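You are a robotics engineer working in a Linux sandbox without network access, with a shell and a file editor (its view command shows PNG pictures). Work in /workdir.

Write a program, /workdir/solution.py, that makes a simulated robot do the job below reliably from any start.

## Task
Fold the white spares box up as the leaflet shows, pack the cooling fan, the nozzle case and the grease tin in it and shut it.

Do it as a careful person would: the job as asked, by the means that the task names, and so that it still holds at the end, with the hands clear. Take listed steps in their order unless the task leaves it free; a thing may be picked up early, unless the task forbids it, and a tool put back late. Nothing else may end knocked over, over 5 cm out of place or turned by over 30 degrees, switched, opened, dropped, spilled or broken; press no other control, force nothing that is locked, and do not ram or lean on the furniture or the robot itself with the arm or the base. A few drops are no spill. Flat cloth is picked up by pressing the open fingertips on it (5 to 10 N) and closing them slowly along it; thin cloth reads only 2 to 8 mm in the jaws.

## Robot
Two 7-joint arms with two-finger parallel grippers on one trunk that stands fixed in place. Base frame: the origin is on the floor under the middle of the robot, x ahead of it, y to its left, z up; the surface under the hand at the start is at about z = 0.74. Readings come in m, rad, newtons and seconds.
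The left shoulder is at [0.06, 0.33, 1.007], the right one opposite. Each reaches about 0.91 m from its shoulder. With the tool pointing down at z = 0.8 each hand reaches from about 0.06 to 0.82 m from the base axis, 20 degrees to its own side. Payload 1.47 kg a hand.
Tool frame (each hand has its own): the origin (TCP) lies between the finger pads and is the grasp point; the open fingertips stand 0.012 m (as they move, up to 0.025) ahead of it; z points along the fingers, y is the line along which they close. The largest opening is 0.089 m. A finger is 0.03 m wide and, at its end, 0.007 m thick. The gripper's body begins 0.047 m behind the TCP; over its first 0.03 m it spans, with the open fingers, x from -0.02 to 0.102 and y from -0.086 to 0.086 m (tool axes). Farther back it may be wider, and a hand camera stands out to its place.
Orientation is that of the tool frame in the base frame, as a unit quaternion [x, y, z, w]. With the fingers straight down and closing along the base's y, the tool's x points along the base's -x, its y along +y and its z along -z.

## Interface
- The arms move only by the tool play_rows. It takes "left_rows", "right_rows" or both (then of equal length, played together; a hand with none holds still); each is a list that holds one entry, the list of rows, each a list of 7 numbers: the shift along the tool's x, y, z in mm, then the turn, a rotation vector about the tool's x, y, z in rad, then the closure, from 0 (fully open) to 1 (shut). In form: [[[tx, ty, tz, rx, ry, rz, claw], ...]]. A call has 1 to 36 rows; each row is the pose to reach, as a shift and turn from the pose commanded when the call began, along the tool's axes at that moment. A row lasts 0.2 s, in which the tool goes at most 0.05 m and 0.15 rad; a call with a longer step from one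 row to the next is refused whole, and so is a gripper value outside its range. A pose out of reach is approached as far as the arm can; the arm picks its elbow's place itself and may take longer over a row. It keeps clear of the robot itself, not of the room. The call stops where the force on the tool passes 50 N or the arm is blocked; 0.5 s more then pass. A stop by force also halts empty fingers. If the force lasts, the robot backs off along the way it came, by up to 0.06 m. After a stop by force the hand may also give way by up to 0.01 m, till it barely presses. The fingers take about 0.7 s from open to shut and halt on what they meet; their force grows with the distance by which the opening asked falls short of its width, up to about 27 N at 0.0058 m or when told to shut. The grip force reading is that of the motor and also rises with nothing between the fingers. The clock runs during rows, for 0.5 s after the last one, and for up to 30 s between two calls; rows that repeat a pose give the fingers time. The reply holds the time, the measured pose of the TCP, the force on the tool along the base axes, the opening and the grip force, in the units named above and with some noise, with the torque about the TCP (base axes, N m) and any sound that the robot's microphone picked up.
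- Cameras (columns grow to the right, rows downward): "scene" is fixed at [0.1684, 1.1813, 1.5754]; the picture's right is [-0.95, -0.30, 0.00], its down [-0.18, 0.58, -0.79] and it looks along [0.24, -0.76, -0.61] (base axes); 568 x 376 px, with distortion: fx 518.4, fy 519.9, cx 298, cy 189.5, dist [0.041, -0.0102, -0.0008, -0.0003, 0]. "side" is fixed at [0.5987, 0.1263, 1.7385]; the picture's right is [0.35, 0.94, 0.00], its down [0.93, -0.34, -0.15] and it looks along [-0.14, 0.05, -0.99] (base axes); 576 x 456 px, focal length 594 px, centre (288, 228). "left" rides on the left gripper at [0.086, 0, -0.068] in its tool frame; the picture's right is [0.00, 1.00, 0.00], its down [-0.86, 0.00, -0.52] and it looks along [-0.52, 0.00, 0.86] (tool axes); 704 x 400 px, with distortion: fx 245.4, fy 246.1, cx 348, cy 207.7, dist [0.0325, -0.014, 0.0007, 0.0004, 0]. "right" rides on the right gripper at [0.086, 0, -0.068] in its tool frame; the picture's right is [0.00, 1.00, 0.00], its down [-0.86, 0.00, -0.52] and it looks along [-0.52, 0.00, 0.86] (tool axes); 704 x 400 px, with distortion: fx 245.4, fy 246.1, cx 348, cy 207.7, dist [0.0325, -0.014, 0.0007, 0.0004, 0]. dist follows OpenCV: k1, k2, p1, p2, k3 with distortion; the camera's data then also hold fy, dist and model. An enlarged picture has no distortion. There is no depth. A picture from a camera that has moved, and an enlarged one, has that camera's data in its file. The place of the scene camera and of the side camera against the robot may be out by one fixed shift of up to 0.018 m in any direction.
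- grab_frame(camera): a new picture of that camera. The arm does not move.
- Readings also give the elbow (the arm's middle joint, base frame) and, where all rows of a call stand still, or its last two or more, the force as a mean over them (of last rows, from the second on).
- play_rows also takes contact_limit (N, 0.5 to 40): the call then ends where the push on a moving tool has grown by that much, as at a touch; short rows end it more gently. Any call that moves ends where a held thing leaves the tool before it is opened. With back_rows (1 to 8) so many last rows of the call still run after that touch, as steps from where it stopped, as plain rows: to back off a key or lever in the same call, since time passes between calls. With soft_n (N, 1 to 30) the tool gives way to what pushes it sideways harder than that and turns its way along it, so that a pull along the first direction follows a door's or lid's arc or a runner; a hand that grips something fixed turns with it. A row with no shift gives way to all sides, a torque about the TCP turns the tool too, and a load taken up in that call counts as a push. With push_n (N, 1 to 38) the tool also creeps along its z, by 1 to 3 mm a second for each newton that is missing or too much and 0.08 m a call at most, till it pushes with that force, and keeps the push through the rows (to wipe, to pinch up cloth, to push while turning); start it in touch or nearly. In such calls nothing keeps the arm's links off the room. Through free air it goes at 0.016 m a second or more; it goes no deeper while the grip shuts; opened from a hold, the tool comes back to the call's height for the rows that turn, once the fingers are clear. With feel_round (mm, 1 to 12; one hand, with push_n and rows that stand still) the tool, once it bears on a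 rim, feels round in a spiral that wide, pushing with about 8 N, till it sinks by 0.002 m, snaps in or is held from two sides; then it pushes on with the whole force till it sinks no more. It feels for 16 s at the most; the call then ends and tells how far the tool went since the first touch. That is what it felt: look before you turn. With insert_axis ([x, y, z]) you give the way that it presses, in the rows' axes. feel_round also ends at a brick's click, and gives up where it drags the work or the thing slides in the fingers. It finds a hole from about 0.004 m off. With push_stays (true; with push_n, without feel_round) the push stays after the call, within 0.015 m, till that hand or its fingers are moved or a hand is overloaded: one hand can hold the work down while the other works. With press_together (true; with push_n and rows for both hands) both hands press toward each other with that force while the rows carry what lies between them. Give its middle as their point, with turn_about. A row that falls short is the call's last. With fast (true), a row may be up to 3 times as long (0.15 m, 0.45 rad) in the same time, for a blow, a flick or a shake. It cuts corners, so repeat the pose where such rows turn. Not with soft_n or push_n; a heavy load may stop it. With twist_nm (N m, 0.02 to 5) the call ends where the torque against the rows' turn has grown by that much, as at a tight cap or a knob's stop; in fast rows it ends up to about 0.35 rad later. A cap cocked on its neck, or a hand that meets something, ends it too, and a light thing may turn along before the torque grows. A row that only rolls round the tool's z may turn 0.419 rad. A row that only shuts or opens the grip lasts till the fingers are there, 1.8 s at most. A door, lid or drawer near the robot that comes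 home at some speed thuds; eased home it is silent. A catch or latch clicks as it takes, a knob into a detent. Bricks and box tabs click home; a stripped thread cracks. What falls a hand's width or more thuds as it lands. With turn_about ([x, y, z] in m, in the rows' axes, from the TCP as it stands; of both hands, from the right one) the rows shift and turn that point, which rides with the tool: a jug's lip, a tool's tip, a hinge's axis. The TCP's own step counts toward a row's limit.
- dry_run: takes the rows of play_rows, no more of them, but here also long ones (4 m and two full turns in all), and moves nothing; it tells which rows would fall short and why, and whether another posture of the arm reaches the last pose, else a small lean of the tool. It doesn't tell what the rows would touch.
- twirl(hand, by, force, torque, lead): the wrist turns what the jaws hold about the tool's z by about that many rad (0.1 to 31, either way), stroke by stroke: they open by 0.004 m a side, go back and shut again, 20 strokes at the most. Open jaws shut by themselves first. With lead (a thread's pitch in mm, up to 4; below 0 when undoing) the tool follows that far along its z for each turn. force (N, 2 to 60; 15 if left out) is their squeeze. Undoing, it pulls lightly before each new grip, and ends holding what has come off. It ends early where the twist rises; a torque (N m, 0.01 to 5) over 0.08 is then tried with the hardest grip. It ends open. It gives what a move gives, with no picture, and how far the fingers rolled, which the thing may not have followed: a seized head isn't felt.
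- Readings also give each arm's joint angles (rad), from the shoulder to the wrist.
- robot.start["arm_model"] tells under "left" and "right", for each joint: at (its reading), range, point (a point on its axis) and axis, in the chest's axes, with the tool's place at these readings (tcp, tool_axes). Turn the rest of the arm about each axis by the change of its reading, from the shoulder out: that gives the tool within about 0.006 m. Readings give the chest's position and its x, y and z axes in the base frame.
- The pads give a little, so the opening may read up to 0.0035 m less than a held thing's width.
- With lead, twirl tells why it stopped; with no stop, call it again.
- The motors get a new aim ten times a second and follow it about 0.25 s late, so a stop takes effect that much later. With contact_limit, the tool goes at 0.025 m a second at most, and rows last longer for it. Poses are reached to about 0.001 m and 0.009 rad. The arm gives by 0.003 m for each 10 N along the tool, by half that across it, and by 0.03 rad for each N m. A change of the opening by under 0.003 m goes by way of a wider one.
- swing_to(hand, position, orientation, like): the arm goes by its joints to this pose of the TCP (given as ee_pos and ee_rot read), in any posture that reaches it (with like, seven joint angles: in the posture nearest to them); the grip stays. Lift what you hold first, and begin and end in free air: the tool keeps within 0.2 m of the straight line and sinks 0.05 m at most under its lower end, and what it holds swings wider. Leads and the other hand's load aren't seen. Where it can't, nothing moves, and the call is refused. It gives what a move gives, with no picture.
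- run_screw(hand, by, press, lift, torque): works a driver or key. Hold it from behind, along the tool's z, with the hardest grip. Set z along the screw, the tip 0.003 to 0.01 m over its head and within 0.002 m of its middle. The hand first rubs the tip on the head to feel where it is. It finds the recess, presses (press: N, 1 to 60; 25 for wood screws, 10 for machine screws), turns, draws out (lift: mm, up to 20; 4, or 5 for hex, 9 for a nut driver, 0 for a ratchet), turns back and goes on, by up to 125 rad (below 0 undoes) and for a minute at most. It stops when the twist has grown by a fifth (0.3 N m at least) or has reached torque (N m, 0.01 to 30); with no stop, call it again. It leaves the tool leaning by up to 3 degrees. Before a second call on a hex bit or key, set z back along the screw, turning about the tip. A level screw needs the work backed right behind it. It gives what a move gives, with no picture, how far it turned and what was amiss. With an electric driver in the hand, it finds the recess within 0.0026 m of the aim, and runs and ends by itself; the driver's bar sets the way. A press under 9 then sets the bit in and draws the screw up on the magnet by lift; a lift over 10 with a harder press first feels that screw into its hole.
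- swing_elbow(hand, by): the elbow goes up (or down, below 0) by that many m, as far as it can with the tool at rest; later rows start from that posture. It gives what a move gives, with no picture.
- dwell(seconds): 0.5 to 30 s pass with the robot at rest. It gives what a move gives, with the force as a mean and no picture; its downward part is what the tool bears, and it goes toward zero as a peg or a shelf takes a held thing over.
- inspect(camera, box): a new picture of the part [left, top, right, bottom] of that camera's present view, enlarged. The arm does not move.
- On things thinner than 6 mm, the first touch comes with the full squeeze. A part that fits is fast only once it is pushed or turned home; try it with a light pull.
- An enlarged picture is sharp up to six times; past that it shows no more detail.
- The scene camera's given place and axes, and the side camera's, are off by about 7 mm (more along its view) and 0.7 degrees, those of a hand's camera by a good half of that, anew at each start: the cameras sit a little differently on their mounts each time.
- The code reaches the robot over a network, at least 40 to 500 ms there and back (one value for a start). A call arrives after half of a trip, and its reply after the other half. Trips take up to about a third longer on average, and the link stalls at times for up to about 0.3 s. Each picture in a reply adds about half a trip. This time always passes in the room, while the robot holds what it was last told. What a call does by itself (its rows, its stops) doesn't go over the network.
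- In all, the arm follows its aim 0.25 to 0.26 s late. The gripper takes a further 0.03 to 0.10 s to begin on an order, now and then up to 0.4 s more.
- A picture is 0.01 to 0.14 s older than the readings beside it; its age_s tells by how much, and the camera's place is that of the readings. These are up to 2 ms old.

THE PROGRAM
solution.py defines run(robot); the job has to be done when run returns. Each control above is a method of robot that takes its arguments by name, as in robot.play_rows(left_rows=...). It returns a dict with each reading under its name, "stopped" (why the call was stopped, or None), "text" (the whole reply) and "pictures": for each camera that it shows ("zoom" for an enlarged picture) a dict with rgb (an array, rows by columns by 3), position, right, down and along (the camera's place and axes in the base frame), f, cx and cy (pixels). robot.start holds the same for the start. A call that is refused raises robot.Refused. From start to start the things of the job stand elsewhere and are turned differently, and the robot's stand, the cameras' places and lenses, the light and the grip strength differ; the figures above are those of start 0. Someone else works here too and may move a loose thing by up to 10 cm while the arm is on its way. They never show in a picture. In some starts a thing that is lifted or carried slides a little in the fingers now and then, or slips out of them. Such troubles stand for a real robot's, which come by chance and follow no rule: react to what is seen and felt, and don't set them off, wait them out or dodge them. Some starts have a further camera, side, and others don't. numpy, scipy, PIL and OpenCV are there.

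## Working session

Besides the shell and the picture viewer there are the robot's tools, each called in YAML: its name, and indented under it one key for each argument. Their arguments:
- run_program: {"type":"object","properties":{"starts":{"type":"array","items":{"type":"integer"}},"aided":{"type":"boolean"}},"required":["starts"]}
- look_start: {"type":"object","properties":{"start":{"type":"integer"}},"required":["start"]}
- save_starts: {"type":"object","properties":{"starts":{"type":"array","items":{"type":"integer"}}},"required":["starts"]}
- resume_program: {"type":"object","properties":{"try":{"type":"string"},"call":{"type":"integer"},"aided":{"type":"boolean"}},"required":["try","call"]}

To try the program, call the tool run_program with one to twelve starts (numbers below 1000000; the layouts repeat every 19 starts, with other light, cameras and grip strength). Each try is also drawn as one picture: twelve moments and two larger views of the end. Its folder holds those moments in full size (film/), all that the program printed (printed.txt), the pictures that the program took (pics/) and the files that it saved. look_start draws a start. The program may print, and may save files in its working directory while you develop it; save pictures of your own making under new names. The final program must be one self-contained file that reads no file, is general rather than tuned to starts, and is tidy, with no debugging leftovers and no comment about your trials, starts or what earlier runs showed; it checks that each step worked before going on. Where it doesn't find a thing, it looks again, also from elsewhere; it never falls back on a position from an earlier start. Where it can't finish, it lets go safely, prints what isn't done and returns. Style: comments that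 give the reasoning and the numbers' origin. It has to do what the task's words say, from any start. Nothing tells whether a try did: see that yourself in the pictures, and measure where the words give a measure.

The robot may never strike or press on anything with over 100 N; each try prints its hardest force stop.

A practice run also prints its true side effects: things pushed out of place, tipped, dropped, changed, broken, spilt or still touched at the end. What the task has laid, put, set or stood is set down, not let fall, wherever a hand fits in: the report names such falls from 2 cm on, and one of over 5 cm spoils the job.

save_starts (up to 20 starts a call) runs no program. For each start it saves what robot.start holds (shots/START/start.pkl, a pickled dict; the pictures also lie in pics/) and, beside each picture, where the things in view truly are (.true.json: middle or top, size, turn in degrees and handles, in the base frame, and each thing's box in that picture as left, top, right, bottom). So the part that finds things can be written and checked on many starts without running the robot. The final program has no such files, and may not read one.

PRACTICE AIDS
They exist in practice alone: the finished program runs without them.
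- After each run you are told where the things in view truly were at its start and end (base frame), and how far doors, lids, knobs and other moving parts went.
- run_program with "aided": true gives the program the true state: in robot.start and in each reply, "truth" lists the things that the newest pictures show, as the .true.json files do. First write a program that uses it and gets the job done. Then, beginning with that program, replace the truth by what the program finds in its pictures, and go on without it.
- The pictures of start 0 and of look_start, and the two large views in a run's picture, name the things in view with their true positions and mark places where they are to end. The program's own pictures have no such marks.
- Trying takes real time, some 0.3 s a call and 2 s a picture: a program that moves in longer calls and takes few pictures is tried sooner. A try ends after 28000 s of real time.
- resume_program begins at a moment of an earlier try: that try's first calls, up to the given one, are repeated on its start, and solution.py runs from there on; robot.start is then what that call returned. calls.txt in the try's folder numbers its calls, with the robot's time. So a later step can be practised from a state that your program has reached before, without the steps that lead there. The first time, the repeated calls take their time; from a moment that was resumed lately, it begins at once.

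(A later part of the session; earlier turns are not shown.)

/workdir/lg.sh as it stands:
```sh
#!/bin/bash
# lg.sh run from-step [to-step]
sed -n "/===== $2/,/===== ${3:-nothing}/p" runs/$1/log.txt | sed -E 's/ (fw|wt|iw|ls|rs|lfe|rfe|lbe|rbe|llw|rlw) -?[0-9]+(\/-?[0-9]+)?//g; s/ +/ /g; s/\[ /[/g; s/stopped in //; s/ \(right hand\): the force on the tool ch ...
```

```bash
cd /workdir; grep -m3 "TEXT.*reach" runs/053_start7/log.txt | cut -c1-190; f(){ grep -E "^($2) " runs/$1/joints.txt | sed -E 's/ +/ /g; s/\[ /[/g'; }; ./lg.sh 053_start7 lock_front | grep -v TEXT | sed -n 8,16p; n=$(grep -m1 "over 153" runs/053_start7/log.txt | cut -d' ' -f1); grep -B8 -A2 "^$n " runs/053_start7/joints.txt | sed -E 's/ +/ /g; s/\[ /[/g; s/L \[.*R/R/'
```

```text
   TEXT right hand out of reach, approached as far as the arm can: row 4 (row 4: joint 1 at its end (1 is at the shoulder); short by 0.006 m and 0.122 rad)
   TEXT right hand out of reach, approached as far as the arm can: row 3 (row 3: joint 1 at its end (1 is at the shoulder); short by 0.009 m and 0.017 rad)
   TEXT right hand out of reach, approached as far as the arm can: row 4 (row 4: joint 1 at its end (1 is at the shoulder); short by 0.005 m and 0.105 rad)
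137 t462 up [-82.7 61.3] [-3.4 1.1 0.2] fw=25 iw=10 wt=12
142 t475 look right -110 0 184/263 [397.8 98.5 -14.5] err [0.8 -0.5 -0.5]
142 t475 look right -110 120 184/263 [397.8 98.5 -14.5] err [0.8 -0.5 -0.5]
146 t489 over 95 [-0.4 -1.3 5. ] 48.6 fw=91 iw=12 wt=80
 STOP row 6 (right hand): the held thing left the tool; the commanded pose is now the measured one
152 t500 look right -110 0 123/158 [396.7 95.3 -14.5] err [-0.3 -4.7 -0.5]
156 t514 over 95 [0.3 -5.9 5.5] 51.3 iw=23 rfe=101 wt=74
 STOP row 6 (right hand): the held thing left the tool; the commanded pose is now the measured one
162 t525 look right -110 0 118/151 [396.8 96.1 -14.6] err [-0.2 -3.9 0.4]
```

```bash
cd /workdir && for k in 0 13 2; do echo == $k; grep -B2 -A3 -E "STOP.*(blocked|passed)" runs/053_start$k/log.txt | sed -E 's/ (fw|wt|iw|ls|rs|lfe|rfe|lbe|rbe|llw|rlw) -?[0-9]+(\/-?[0-9]+)?//g; s/ +/ /g; s/\[ /[/g' | cut -c1-130; done; echo; echo drags $(grep -h "drag to" runs/053_*/log.txt | wc -l) stops $(grep -h -B1 "drag to" runs/053_*/log.txt | grep -c STOP)
```

```text
== 0
247 t707 ease 0.21 goal None 
252 t718 look right None 0 168/236 [422.8 176. -12.6] err [-0.2 0. 0.4]
 STOP stopped in row 5 (right hand): the arm was blocked (hand on something outside); the commanded pose is now the measured one
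259 t730 look right None 0 166/240 [426.2 181.3 -12.6] err [0.2 0.3 0.4]
259 t730 look right None 120 166/240 [426.2 181.3 -12.6] err [0.2 0.3 0.4]
265 t744 look left 270 0 231/280 [429.9 185.9 -12.7] err [0.9 0.9 0.3]
== 13
89 t237 ease 0.41 goal None 
94 t252 look right None 0 288/328 [426.1 246.9 -14.4] err [0.1 0.9 -0.4] 
 STOP stopped in row 6 (right hand): the force on the tool passed its limit at 50 N (the readings are from after the stop); the co
100 t262 look right None 0 317/335 [428.6 250.8 -14.3] err [0.6 0.8 -0.3] 
106 t276 look left 130 0 305/319 [429.6 250.8 -14.2] err [-0.4 -1.2 -0.2] 
106 t276 hold [-1.3 2.3 -0.1] [-0.1 0.9 24.8] 
--
253 t720 look left 270 0 241/286 [423.3 174.4 -11.3] err [0.3 -1.6 -0.3]
253 t720 hold [-0.7 2.3 -0.2] [-0.7 -1.4 28.9] bw=0 l=0
 STOP stopped in row 4 (right hand): the arm was blocked (hand on something outside); the commanded pose is now the measured one
257 t724 look left 270 0 238/284 [423.6 174.6 -11.3] err [0.6 -1.4 -0.3]
262 t734 landed [-47.4 0.6] [-1.2 -1.5 5.3] 
263 t736 edge [-38.5 0.5] [-8.4 -1.5 6.4] 
== 2
227 t648 look left 270 0 244/271 [403.6 170. -11.1] err [0.6 -1. -0.1]
227 t648 hold [-0.9 3.7 -0.1] [0. 0.6 28.7] 
 STOP stopped in row 4 (right hand): the arm was blocked (hand on something outside); the commanded pose is now the measured one
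231 t653 look left 270 0 239/265 [403.7 170.2 -11.1] err [0.7 -0.8 -0.1]
237 t664 landed [-48.1 0.5] [-0. 0.2 5.3] 
238 t667 edge [-40.1 0.3] [-7.6 -0.7 8.1] 

drags 24 stops 0
```

```bash
cd /workdir && wc -l src/* && cat src/a_base.py
```

```text
  276 src/a_base.py
  102 src/b_box.py
  175 src/c_see.py
   99 src/d_table.py
   48 src/dev.txt
  214 src/i_poses.py
  378 src/j_job.py
  233 src/k_pack.py
  104 src/m_steps.py
   20 src/z_run.py
 1649 total
import itertools
import re

import cv2
import numpy as np
from scipy.ndimage import gaussian_filter1d, map_coordinates
from scipy.optimize import least_squares, minimize
from scipy.spatial.transform import Rotation

# ---------------------------------------------------------------------------------------------
# Poses. Lengths are in mm and angles in degrees throughout; a pose is a 4 x 4 matrix.
# ---------------------------------------------------------------------------------------------


def sin(a):
    return np.sin(np.radians(a))


def cos(a):
    return np.cos(np.radians(a))


def vec(*v):
    return np.array(v, float)


def shift(x=0.0, y=0.0, z=0.0):
    pose = np.eye(4)
    pose[:3, 3] = x, y, z
    return pose


def turn(axis, angle):
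    i, j = {'x': (1, 2), 'y': (2, 0), 'z': (0, 1)}[axis]
    pose = np.eye(4)
    pose[i, i] = pose[j, j] = cos(angle)
    pose[j, i], pose[i, j] = sin(angle), -sin(angle)
    return pose


inv = np.linalg.inv


def apply(pose, points):
    return np.asarray(points, float) @ pose[:3, :3].T + pose[:3, 3]


def facing(camera, lean=0.0, toward=0.0):
    """Fingers down, the hand's camera on the side `camera`, the wrist leaning to the side `toward`."""
    return turn('z', toward) @ turn('y', lean) @ turn('z', camera - toward) @ turn('x', 180)


def put(point, attitude, tool_point):
    """The tool pose with that attitude which has `tool_point` (tool frame) at `point`."""
    return shift(*point) @ attitude @ shift(*(-np.asarray(tool_point, float)))


# ---------------------------------------------------------------------------------------------
# The arms
# ---------------------------------------------------------------------------------------------
OPEN = 89.0


def tip_z(gap):
    """How far the fingertips stand ahead of the TCP: they swing from 25 (shut) to 12 (open)."""
    return np.interp(gap, np.linspace(0, OPEN, 5), [25.0, 24.5, 22.3, 18.3, 12.0])


def tip(gap=0.0, finger=0, across=0.0):
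    """A point on the fingertips: the middle (finger 0) or the end of a pad (finger -1 or 1)."""
    return vec(across, finger * gap / 2, tip_z(gap))


class Trouble(Exception):
    """A step that did not work."""


def hand_points(gap):
    """Corners of the hand in the tool frame: first the four of the fingertips, then the knuckles,
    the camera and the wrist."""
    return np.array([(x, y * (gap / 2 + 7), tip_z(gap)) for x in (-15, 15) for y in (-1, 1)]
                    + [(x, y * (gap * 0.4 + 51), -50) for x in (-20, 20) for y in (-1, 1)]
                    + [(110, y, -68) for y in (-25, 25)]
                    + [(60 * cos(a), 60 * sin(a), z) for a in range(0, 360, 90) for z in (-120, -250)])


def finger_hull(gap, finger):
    """Corners that enclose one finger as the hand's camera sees it, in the tool frame."""
    return np.array([(x, finger * y, z) for x in (-15, 15) for y, z in (
        (gap / 2, tip_z(gap)), (gap / 2 + 7, tip_z(gap)), (gap / 2, -15), (0.42 * gap + 17, -35), (0.3 * gap, -35))])


class Arm:
    def __init__(self, rig, side):
        self.rig, self.side = rig, side
        self.sign = 1 if side == 'left' else -1
        self.shoulder = vec(60, 330 * self.sign, 1007)
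        self.model = rig.last['arm_model'][side]
        self.aim, self.gap = self.pose, OPEN
        self.eye = Eye()

    def reading(self, name):
        return np.array(self.rig.last[f'{self.side}_{name}'], float)

    @property
    def pose(self):
        pose = shift(*self.reading('ee_pos') * 1000)
        pose[:3, :3] = Rotation.from_quat(self.reading('ee_rot')).as_matrix()
        return pose

    @property
    def force(self):
        return self.reading('ft_force')

    @property
    def width(self):
        return float(self.reading('grip_width')) * 1000

    def posture(self, position, attitude):
        """For those tool poses, the stretch from shoulder to wrist and the angle of the last joint. By
        the arm's model the wrist's bend lies 247 behind the TCP and 76 toward the shoulder, and the
        last joint is at 0 with the camera pointing away from the shoulder."""
        back = self.shoulder - (position - 247 * attitude[:3, 2])
        along = back @ attitude[:3, 2]
        across = np.sqrt(np.sum(back ** 2, -1) - along ** 2)
        return np.hypot(along, across - 76), np.degrees(np.arctan2(back @ attitude[:3, 1], -back @ attitude[:3, 0]))

    def to_spare(self, position, attitude):
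        """How far those poses are from the full stretch of 649 and from the last joint's stop at 175."""
        stretch, roll = self.posture(position, attitude)
        return 649 - stretch, 175 - abs(roll)

    def between(self, start, goal):
        """A pose halfway, turned the way round that keeps the last joint off its stop."""
        roll = self.posture(goal[:3, 3], goal)[1] - self.posture(start[:3, 3], start)[1]
        pose = start @ turn('z', roll / 2)
        pose[:3, 3] = (start[:3, 3] + goal[:3, 3]) / 2
        return [pose] if abs(roll) > 100 else []

    def steps(self, way, speed):
        """Cuts a way (poses, or pairs of pose and finger gap) into rows of 0.2 s; speed in mm/s."""
        out, here, gap = [], self.aim, self.gap
        for item in way:
            goal, new_gap = item if isinstance(item, tuple) else (item, gap)
            move = inv(here) @ goal
            spin = Rotation.from_matrix(move[:3, :3]).as_rotvec()
            angle = np.linalg.norm(spin)
            n = int(np.ceil(max(1, np.linalg.norm(move[:3, 3]) / (0.2 * speed) - 1e-6, angle / 0.13)))
            for k in np.arange(1, n + 1) / n:
                part = shift(*move[:3, 3] * k)
                part[:3, :3] = Rotation.from_rotvec(spin * k).as_matrix()
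                out.append((here @ part, gap + (new_gap - gap) * k))
            here, gap = goal, new_gap
        return out

    def rows(self, steps):
        """Those steps as rows from the present aim, which then moves on to their end."""
        rows = []
        for pose, gap in steps:
            move = inv(self.aim) @ pose
            spin = Rotation.from_matrix(move[:3, :3]).as_rotvec()
            rows.append([float(v) for v in (*move[:3, 3], *spin, np.clip(1 - gap / OPEN, 0, 1))])
        self.aim, self.gap = steps[-1]
        return {f'{self.side}_rows': [rows]}

    def follow(self, way, speed=200.0, rest=0, loaded=False, push=None, strict=True, **options):
        """Plays a way, then `rest` rows at its end. Rows count from the commanded pose, which in free
        air is the measured one; `loaded` carries on from the last aim, so that a preload stays. `push`
        is a force (base frame) that the tool keeps up meanwhile. Unless `strict`, it may fall short.
        Returns whether it ended at a touch."""
        if not loaded:
            self.aim = self.pose
        steps = self.steps(way, speed)
        steps += steps[-1:] * rest
        while steps:
            if push is not None:
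                size = float(np.linalg.norm(push))
                options.update(push_n=size, insert_axis=[float(v) for v in self.aim[:3, :3].T @ push / size])
            stopped, done = self.rig.call('play_rows', **self.rows(steps[:36]), **options)['stopped'], 36
            if stopped:
                self.aim = self.pose
                if 'left the tool' in stopped:  # also said of card that brushed both fingers; a load is checked by width
                    done = int(re.search(r'\d+|$', stopped)[0] or 1)
                elif 'contact_limit' in options:
                    return True
                else:
                    raise Trouble(f'the {self.side} hand was {stopped}')
            elif 'out of reach' in self.rig.last['text'] and np.linalg.norm((self.pose - self.aim)[:3, 3]) > 6:
                goal, self.aim = self.aim[:3, 3], self.pose
                if strict:
                    raise Trouble(f'the {self.side} hand does not get to {np.round(goal)}')
                break
            steps = steps[done:]
        return False

    def go(self, pose, gap=None, **options):
        return self.follow([(pose, self.gap if gap is None else gap)], **options)

    def raised(self, pose, height):
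        """That pose with the TCP at least so high over the table, drawn in if the arm can't reach there."""
        pose = shift(z=max(0.0, TABLE + height - pose[2, 3])) @ pose
        inward = (self.shoulder - pose[:3, 3]) * (1, 1, 0)
        return shift(*inward / np.linalg.norm(inward) * 1.2 * max(0, 15 - self.to_spare(pose[:3, 3], pose)[0])) @ pose

    def rise(self, height, speed=100.0):
        self.go(self.raised(self.pose, height), speed=speed, strict=False)

    def travel(self, pose, gap=None, over=0.0, strict=True):
        """To that pose by way of a height that clears the box, or a greater one."""
        up, across = (self.raised(end, max(over, self.rig.ceiling)) for end in (self.pose, pose))
        self.follow([up, *self.between(up, across), (across, self.gap if gap is None else gap), pose], strict=strict)

    def joints_for(self, pose, inward):
        """Joint angles for that pose, with the elbow swung inward from the top by that angle."""
        model, chest = self.model, vec(0, 0, self.shoulder[2])
        tool = shift(*vec(*model['tcp']) * 1000 + chest)
        tool[:3, :3] = np.transpose(model['tool_axes'])

        def misses(angles):
            moved, points = np.eye(4), []
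            for angle, at, point, axis in zip(angles, model['at'], np.array(model['point']) * 1000 + chest, model['axis']):
                points.append(apply(moved, point))
                spin = np.eye(4)
                spin[:3, :3] = Rotation.from_rotvec(vec(*axis) * (angle - at)).as_matrix()
                moved = moved @ shift(*point) @ spin @ shift(*-point)
            error, upper, whole = inv(pose) @ moved @ tool, points[3] - points[0], points[5] - points[0]
            side = np.cross(whole, (0, 0, self.sign))
            swing = np.arctan2(upper @ side, upper @ np.cross(side, whole) * self.sign / np.linalg.norm(whole))
            return np.r_[error[:3, 3] / 200, Rotation.from_matrix(error[:3, :3]).as_rotvec(), swing - np.radians(inward)]

        out = pose[:3, 3] - self.shoulder
        bearing, roll = -self.sign * np.degrees(np.arctan2(out[1], out[0])), -self.sign * self.posture(pose[:3, 3], pose)[1]
        guess = vec(bearing, 20, 0, 120, 0, 60, roll) + inward * vec(2, 0.3, -2, 0, 1, 0, -1)
        return least_squares(misses, np.radians(guess), xtol=1e-4).x

    def swing(self, pose, inward=0.0):
        """By the joints to a pose high over the table, into the posture with that swing of the elbow."""
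        like = self.joints_for(pose, inward)
        if np.abs(like - self.reading('joint angles')).max() > 0.3 or np.linalg.norm((pose - self.pose)[:3, 3]) > 8:
            self.rig.call('swing_to', hand=self.side, position=[float(v) for v in pose[:3, 3] / 1000], like=list(like),
                          orientation=[float(v) for v in Rotation.from_matrix(pose[:3, :3]).as_quat()])
            self.aim = self.pose

    def perch(self, pose, gap=None, inward=0.0):
        """To that pose, 190 high at least, and there into a known posture: left to itself, the elbow
        drifts till the shoulder's first joint is at its stop."""
        pose = self.raised(pose, 190)
        self.travel(pose, gap, over=190, strict=False)
        try:
            if self.pose[2, 3] > TABLE + 170:
                self.swing(pose, inward)
        except Trouble as why:
            print(f'The {self.side} elbow stays where it is, as {why}.')

    def view(self):
        picture = self.rig.call('grab_frame', camera=self.side)['pictures'][self.side]
        return View(picture, self.eye, [apply(self.pose, finger_hull(self.width, finger)) for finger in (-1, 1)])


class Rig:
    def __init__(self, robot):
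        self.robot, self.last = robot, robot.start
        self.left, self.right = Arm(self, 'left'), Arm(self, 'right')
        self.clicks = 0
        self.ceiling = 100.0  # a TCP this high clears the box

    def call(self, name, **arguments):
        try:
            reply = getattr(self.robot, name)(**arguments)
        except self.robot.Refused as why:
            raise Trouble(f'{name} was refused: {why}') from why
        dev_call(self, name, arguments, reply)  #D
        if 'left_ee_pos' in reply:
            self.last = reply
        self.clicks += sum(line.count('click') for line in reply['text'].splitlines() if line.startswith('heard'))
        return reply
```

```bash
cd /workdir && cat src/j_job.py
```

```text
# ---------------------------------------------------------------------------------------------
# The job. Folded card springs back to about 0.55 of the most that it was bent (0.6 if it was held
# there a while), so what has to stand square is folded nearly flat first.
# ---------------------------------------------------------------------------------------------
HIGH = TABLE + 350  # the fingertips clear the leaflet
LOCKED = ('front wall', 'wall top', 'inner wall', 'left front ear', 'right front ear', 'left side', 'right side')
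PLACES = {'nozzle case': (-40, 0), 'cooling fan': (40, -28), 'grease tin': (40, 33)}  # on the box's floor


class Job:
    def __init__(self, robot):
        self.rig = Rig(robot)
        self.left, self.right = self.rig.left, self.rig.right
        self.box = self.room = self.holder = self.picked_at = None
        self.spares, self.packed, self.locked = {}, set(), False

    # ----- looking -----

    def park(self, arm):
        arm.travel(shift(320, 470 * arm.sign, HIGH) @ facing(0), over=arm.pose[2, 3] - TABLE, strict=False)

    def survey(self):
        """Three views by each hand, turned differently. They give the blank's place, the room and,
        since all six have to agree, how the cameras really sit on their mounts."""
        for arm in (self.left, self.right):
            pose = arm.pose
            pose[:3, 3] = min(pose[0, 3], 400), pose[1, 3], HIGH
            arm.go(pose)
        self.left.go(shift(y=470 - self.left.pose[1, 3]) @ self.left.pose)
        for nudge in (0, 50, -50):
            views = []
            for arm, y in ((self.right, -50 + nudge), (self.left, 200 + nudge)):
                arm.swing(shift(330, y, HIGH) @ facing(180))
                views.append(arm.view())
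                arm.follow([shift(410, y, HIGH) @ facing(-90 * arm.sign), shift(500, y, HIGH) @ facing(0)])
                views.append(arm.view())
                arm.go(shift(450, y + 120 * arm.sign, HIGH) @ facing(90 * arm.sign))
                views.append(arm.view())
                self.park(arm)
            box = Box((480, 150, 0))
            search(box, views, 320, np.arange(-180, 180, 3))
            fit(box, views, {}, (self.left.eye, self.right.eye))
            matches = fit(box, views, {}, (self.left.eye, self.right.eye))
            dev(self, 'survey', matches, self.left.eye.mount, self.right.eye.mount)  #D
            if all(good > max(60, 0.65 * seen) for good, seen in matches):
                self.box, self.room = box, Room(views, box)
                self.spares = find_spares(views, self.room, (500, -30), 390)
                return
            for arm in (self.left, self.right):
                arm.eye.mount = np.zeros(6)
        raise Trouble('the flat blank was not found')

    def look(self, arm, y=None, moved=None):
        """Finds the box anew, from above that y of it or from where the hand is. `moved` gives, for
        panels that were just worked on, the range of angles in which they are to be sought."""
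        for attempt in range(3):
            if y is not None or attempt:
                height = max(230, self.rig.ceiling + 20) + 40 * attempt
                spot = shift(-30 * (attempt == 2), 100 * arm.sign if y is None else y, height)
                # Folding starts from here. With the elbow straight up the forearm would be nearly in line
                # with a hand at the table, and would have to spin half round for a slight tilt of the fingers.
                arm.perch(self.box.pose @ spot @ facing(90 * arm.sign), inward=35)
            view, fits = arm.view(), []
            for span in (0, 120):  # first where it was; then, in case it has been moved, all around
                box = Box(self.box.place, self.box.angle)
                if span:
                    search(box, [view], span, np.arange(-21, 22, 3))
                fit(box, [view], self.slack(box))
                for name, (low, high) in (moved or {}).items():
                    sweep(box, view, name, np.arange(low, high + 1, 3))
                (good, seen), = fit(box, [view], self.slack(box))
                dev(self, f'look {arm.side} {y} {span} {good}/{seen}', box=box, view=view)  #D
                fits.append((good, seen, box))
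                if good > 0.7 * seen:
                    break
            good, seen, box = max(fits, key=lambda found: found[0])
            if good > max(50, 0.5 * seen):  # the other hand may hide a good part of the outline
                self.box = box
                return view
        raise Trouble('the box is not to be seen')

    def slack(self, box):
        """How many degrees each folded panel may have moved unseen."""
        return {name: 4.0 for name, angle in box.angle.items() if angle and not (self.locked and name in LOCKED)}

    def persist(self, arm, action, check, complaint, tries=4):
        """Does the action till the check finds it done."""
        for _ in range(tries):
            try:
                action()
            except Trouble as why:
                print(f'Trying again, as {why}.')
                arm.rise(110, speed=50)
            if check():
                return
        raise Trouble(complaint)

    # ----- moving and holding the box -----

    def stage(self, poses, later=()):
        """Slides the box, a finger of each hand on it, to where there is room and reach for those poses."""
        for attempt in range(13):
            self.spot(self.look(self.right, -150), apply(self.box.pose, (0, -230, 0)), 300)
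            self.seek_all()
            stage = Stage(self.box, self.room, self.spares)
            grips = stage.grip(self.left, 225), stage.grip(self.right, -45 if self.locked else -100)
            goal = stage.better(poses, later, grips)
            dev(self, 'ease', stage.ease(poses, self.box.place[None, :2], self.box.place[2]).min(), 'goal', goal)  #D
            if goal is None or attempt == 12:
                break
            try:
                self.drag(goal, grips)
            except Trouble as why:
                print(f'The slide was cut short, as {why}.')
            for arm, _ in grips:
                arm.rise(110, speed=80)
        if attempt:
            self.park(self.left)
        if stage.ease(poses, self.box.place[None, :2], self.box.place[2]).min() < -0.4:
            raise Trouble('there is no room on the table to fold the box')

    def drag(self, goal, grips):
        """The fingers hold the card little better than the table does, so it follows them only
        about two thirds of the way, and they go a little beyond the goal."""
        for arm, pose in grips:
            arm.perch(self.box.pose @ pose, 0)
            arm.go(self.box.pose @ shift(z=90) @ pose)
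        start = self.box.place
        self.look(self.right)
        if np.abs(self.box.place - start).max() > 10:
            return
        for arm, pose in grips:
            arm.go(self.box.pose @ shift(z=6) @ pose, speed=100, rest=1)
            arm.go(arm.aim, rest=6, loaded=True, push=vec(0, 0, -10))
        move = 1.15 * (goal - start)
        far = np.linalg.norm(move[:2]) + 3.9 * abs(move[2])  # the left finger's way; faster than 14 mm/s it judders
        move /= max(1, far / 100)
        count = int(min(far, 100) / 2.8) + 1
        moves = [Box(place).pose @ inv(Box(start).pose) for place in np.linspace(start, start + move, count + 1)[1:]]
        rows = {key: rows for arm, _ in grips for key, rows in arm.rows([(step @ arm.aim, 0.0) for step in moves]).items()}
        self.rig.call('play_rows', **rows, contact_limit=28)
        dev(self, 'drag to', self.left.force, self.right.force)  #D
        self.box.place = start + 0.6 * move

    def hold(self, arm, y, force, other_y):
        """Pins the card to the table at that y. The other hand then looks from above `other_y`."""
        other = self.left if arm is self.right else self.right
        for _ in range(3):
            arm.perch(self.box.pose @ holding(arm, y), 0)
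            arm.go(self.box.pose @ holding(arm, y, 110))
            self.look(arm)
            self.holder = arm, force
            try:
                arm.follow([self.box.pose @ holding(arm, y, height) for height in (70, 9)], speed=80, rest=2)
                arm.go(arm.aim, rest=6, loaded=True, push=vec(0, 0, -force), push_stays=True)
                self.brace(vec(0, 0, 0))
            except Trouble as why:
                print(f'Trying again more lightly, as {why}.')
                force *= 0.8
                self.release(park=False)
                continue
            self.look(other, other_y)
            miss = apply(inv(self.box.pose) @ arm.pose, tip()) - (0, y, CARD)
            dev(self, 'hold', miss, arm.force)  #D
            if np.abs(miss).max() < 12 and arm.force[2] > 0.6 * force:
                return
            self.release(park=False)
        raise Trouble('the box could not be held down')

    def brace(self, side_force):
        """The holding arm is springy (0.7 mm per N), so the card would slide before the finger took
        any load. It leans against the coming push beforehand, till it feels that force (box frame)."""
        arm, force = self.holder
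        for _ in range(3):
            excess = (arm.force - self.box.pose[:3, :3] @ side_force) * (1, 1, 0)
            if np.linalg.norm(excess) < 2.5 and arm.force[2] > 0.7 * force:
                return
            arm.go(shift(*excess * 0.65) @ arm.aim, speed=20, rest=3, loaded=True, push=vec(0, 0, -force), push_stays=True)

    def release(self, park=True):
        arm, self.holder = self.holder[0], None
        arm.rise(60, speed=50)
        if park:
            self.park(arm)

    # ----- folding -----

    def flick(self, arm, crease, top, force):
        """Gets a finger under a panel that lies on the table. The tip lands beside it, presses on its
        3 mm edge, takes the edge up by friction, rolls its other corner under it and lifts it to `top`."""
        box = self.box.pose
        frame, inward = box @ crease.frame, (box @ crease.frame)[:3, 0]

        def corner(pose):
            return apply(inv(frame) @ pose, tip(OPEN, -crease.side, -15))[[0, 2]]

        arm.travel(box @ crease.landing(70), OPEN)
        arm.go(box @ crease.landing(4), speed=100, rest=1)
        arm.go(arm.aim, loaded=True, rest=4, push=vec(0, 0, -5))
        table = corner(arm.pose)[1]
        dev(self, 'landed', corner(arm.pose), frame[:3, :3].T @ arm.force)  #D
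        if table > 2.5:
            raise Trouble('the finger landed on something')
        for _ in range(4):  # the arm gives 0.3 mm per N; a tip that bears hard sticks short of the edge
            arm.go(shift(z=0.3 * (arm.force[2] - 3) - 0.6) @ arm.aim, loaded=True, rest=7, push=inward * force)
            dev(self, 'edge', corner(arm.pose), frame[:3, :3].T @ arm.force)  #D
            if arm.force[2] < 7 and corner(arm.pose)[0] > -crease.width - 4 or corner(arm.pose)[0] > 5 - crease.width:
                break
        arm.go(shift(z=7 + 0.3 * arm.force[2]) @ arm.aim, loaded=True, speed=15, rest=1, push=inward * force)
        dev(self, 'lift', corner(arm.pose), frame[:3, :3].T @ arm.force)  #D
        roll = np.degrees(np.arcsin(np.clip((corner(arm.pose)[1] - table + 0.5) / 30, 0.1, 0.3)))
        x, z = corner(arm.aim)
        arm.follow([box @ crease.corner(x, z, 5, roll - 2, 3), box @ crease.corner(x, z + 1, 8, roll, 1),
                    box @ crease.corner(x, z + 2, 12, roll, -1)], loaded=True, push=inward * force)
        dev(self, 'roll', corner(arm.pose), frame[:3, :3].T @ arm.force)  #D
        first = np.degrees(np.arcsin(8 / crease.width))
        arm.follow([shift(*frame[:3, :3] @ (crease.edge(angle) - crease.edge(first))) @ arm.aim
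                    for angle in np.linspace(first, top, 9)[1:]], loaded=True)
        dev(self, 'up', corner(arm.pose), frame[:3, :3].T @ arm.force)  #D
        if arm.force @ inward > -1.5:
            raise Trouble('the edge slipped off the finger')
        arm.aim = shift(*inward * 0.55 * force) @ arm.pose

    def play(self, arm, way, **options):
        """Follows a way that is given in the box's frame."""
        return arm.follow([(self.box.pose @ pose, gap) for pose, gap in way], **options)

    def get_behind(self, arm, crease, angle):
        """Brings the outer finger down beside a panel that stands off the table, to below its edge."""
        arm.travel(self.box.pose @ crease.pad((-crease.width - 9, 0, max(4, crease.edge(angle)[2] - 14)), 12, OPEN)[0], OPEN)

    def fold(self, name, end, wait, least, look_y):
        """Folds a side, a wing or the lid's flap over to `end`, till it stays up by `least`."""
        arm, crease = self.left, CREASES[name]
        ears = [other for other, panel in PANELS.items() if panel.parent == name]

        def action():
            self.brace(crease.frame[:3, 0] * 3.5)
            start = self.box.angle[name]
            if start < 20:
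                self.flick(arm, crease, 45, 9)
                start = 58
            else:
                self.get_behind(arm, crease, start)
            self.play(arm, crease.arc(start, end), loaded=True, speed=50, rest=1)
            if wait:
                self.rig.call('dwell', seconds=wait)
            dev(self, 'held', (self.box.pose @ crease.frame)[:3, :3].T @ arm.force)  #D
            back = [(pose, arm.gap) for pose, _ in crease.arc(end, 75)[1:-2]]
            self.play(arm, back + [crease.pad((-25, 0, 100), 5, arm.gap)], speed=80, loaded=True)
            self.box.angle.update({name: 0.56 * end}, **dict.fromkeys(ears, -18.0))  # the floor's neighbours splay the ears

        def check():
            self.look(arm, look_y, {name: (0, 120), **dict.fromkeys(ears, (-45, 9))})
            return self.box.angle[name] >= least

        self.persist(arm, action, check, f'the {name} does not stay up', tries=5)

    def fold_ear(self, arm, s):
        """Turns an ear in past square: short of that it would jam the wall that closes over it."""
        name, side = f'{SIDES[s]} {ENDS[arm.sign]} ear', f'{SIDES[s]} side'

        def action():
            stand, start = min(self.box.angle[side], 90) - 3, self.box.angle[name] - 35 if self.box.angle[name] > 20 else -52
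            way = [(on_ear(s, arm.sign, stand, angle), 0.0) for angle in np.linspace(start, 167, 16)]
            arm.travel(self.box.pose @ shift(z=60) @ way[0][0], 0)
            self.play(arm, way[:1], speed=100)
            self.play(arm, way, loaded=True, speed=80, rest=2)
            self.rig.call('dwell', seconds=15)
            dev(self, 'ear held', self.box.pose[:3, :3].T @ arm.force)  #D
            back = [(on_ear(s, arm.sign, stand, angle), 0.0) for angle in (150, 125, 100, 70)]
            self.play(arm, back + [(shift(z=85) @ back[-1][0], 0.0)], speed=100)
            self.box.angle[name] = 97.0

        def check():
            self.look(arm, 70 * arm.sign, {side: (72, 102), name: (-45, 126)})
            return self.box.angle[name] >= 89

        self.persist(arm, action, check, f'the {name} does not stay in')

    def square_side(self, s):
        """Turning its ears leans a side outward; a push from outside sets it upright again."""
        arm, name = self.right, f'{SIDES[s]} side'

        def action():
            arm.travel(self.box.pose @ shift(z=60) @ on_side(s, 60), 0)
            self.play(arm, [(on_side(s, 60), 0.0)], speed=100)
            self.play(arm, [(on_side(s, angle), 0.0) for angle in (80, 96)], speed=40, rest=2, loaded=True)
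            dev(self, 'square', self.box.pose[:3, :3].T @ arm.force)  #D
            self.play(arm, [(on_side(s, 70), 0.0), (shift(z=65) @ on_side(s, 65), 0.0)], speed=60, loaded=True)

        def check():
            self.look(arm, -70, {name: (72, 102)})
            return self.box.angle[name] >= 83

        if self.box.angle[name] < 87:
            self.persist(arm, action, check, f'the {name} leans outward', tries=3)

    def raise_front(self):
        """Stands the front wall up against the ears and starts the two creases of its top."""
        arm, crease = self.right, CREASES['front wall']

        def action():
            self.brace(vec(0, 3, 0))
            if self.box.angle['front wall'] < 12:
                self.flick(arm, crease, 35, 7)
            else:
                self.get_behind(arm, crease, self.box.angle['front wall'])
            way = [crease.pad(crease.edge(a) * 100 / crease.width - 11 * vec(-cos(max(a, 78)), 0, sin(max(a, 78))), 12, OPEN)
                   for a in np.linspace(45, 100, 8)]
            way += [crease.pad((2 + 40 * sin(a) - 1.5 * cos(a), 0, 53 + 40 * cos(a) + 1.5 * sin(a)), 12, gap)
                    for a, gap in ((30, 70), (45, 55), (55, 45))]
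            self.play(arm, way, loaded=True, speed=60, rest=5)
            self.play(arm, [crease.pad((0, 0, 118), 12, 45)], speed=80)
            self.box.angle.update({'front wall': 47.0, 'wall top': 16.0, 'inner wall': 1.0})

        def check():
            self.look(arm, -110, {'front wall': (0, 81), 'wall top': (0, 60)})
            return self.box.angle['front wall'] > 35

        self.persist(arm, action, check, 'the front wall does not come up', tries=5)

    def tuck_in(self):
        """Rolls the inner wall over the ears and down. The inner finger leads: it stands the front
        wall up, lays the inner wall over and slides down it, while the outer finger comes to back the
        front wall. Closing the fingers then presses the three layers together."""
        arm, crease = self.right, CREASES['front wall']

        def lead(x, z, back, gap):
            return crease.pad((x, 0, z), back, gap, finger=-1)

        def over(angle):
            """On the inner wall, which has tipped from upright by `angle` round the top of the ears."""
            radius = np.interp(angle, [0, 90, 150], [34, 39, 41])
            x = np.interp(angle, [90, 150], [0, 6.5]) + radius * sin(angle) - 1.5 * cos(angle)
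            back = np.interp(angle, [60, 90, 120, 150], [40, 30, 18, 6])
            gap = 48 if angle < 100 else (x + 1.5 + np.interp(angle, [100, 120, 180], [3, 0, -1])) / cos(back)
            return lead(x, 51 + radius * cos(angle) + 1.5 * sin(angle), back, gap)

        arm.travel(self.box.pose @ lead(-95, 125, 20, 48)[0], 48)
        self.play(arm, [lead(-85, 125, 20, 48), lead(-75, 80, 40, 48)], speed=100)
        self.play(arm, [lead(-45, 72, 40, 48), lead(-14, 82, 40, 48)], speed=60, loaded=True)
        self.play(arm, [over(angle) for angle in (30, 60, 80, 95)], speed=50, loaded=True)
        self.box.angle.update({'front wall': 52.0, 'wall top': 53.0, 'inner wall': 25.0})  # how it would spring back
        dev(self, 'over 95', self.box.pose[:3, :3].T @ arm.force, arm.width)  #D
        self.play(arm, [over(angle) for angle in (110, 125, 140, 153)], speed=40, loaded=True, rest=2)
        dev(self, 'over 153', self.box.pose[:3, :3].T @ arm.force, arm.width)  #D
        try:
            for x, z, back in ((30, 11, 3), (33, 7, 0), (35, 3, 0)):
                self.play(arm, [lead(x, z, back, x + 2.5)], speed=20, loaded=True, rest=1)
                dev(self, 'down', self.box.pose[:3, :3].T @ arm.force, arm.width)  #D
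                if np.linalg.norm(arm.force) > 20:
                    raise Trouble('the inner wall jams')
            for gap in (28, 22, 16, 10, 0):
                self.play(arm, [(lead(max(gap, 9.5) - 1.5, 4.5, 0, max(gap, 9.5))[0], gap)], speed=20, loaded=True, rest=2)
                dev(self, 'close', self.box.pose[:3, :3].T @ arm.force, arm.width)  #D
            if arm.width > 12:  # wall, ear and inner wall lie 9.5 thick
                raise Trouble('the inner wall is not home')
        finally:
            arm.go(arm.aim, max(25.0, arm.width + 10), loaded=True, rest=3)
        arm.rise(95, speed=80)

    def seat(self):
        """Presses the doubled wall down till its two tabs have clicked into the floor."""
        arm, crease = self.right, CREASES['front wall']
        for y in (0, 45, -45):
            arm.travel(self.box.pose @ crease.pad((3.3, y, 72), 0, 0)[0], 0)
            self.play(arm, [crease.pad((3.3, y, 57), 0, 0)], speed=40, rest=1)
            for force in (8, 16, 25):
                arm.go(arm.aim, loaded=True, rest=5, push=vec(0, 0, -force))
            dev(self, 'seat', self.rig.clicks, apply(inv(self.box.pose) @ arm.pose, tip()))  #D
            arm.rise(95, speed=60)
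            if self.rig.clicks >= 2:
                return
        raise Trouble('the tabs did not click')
```

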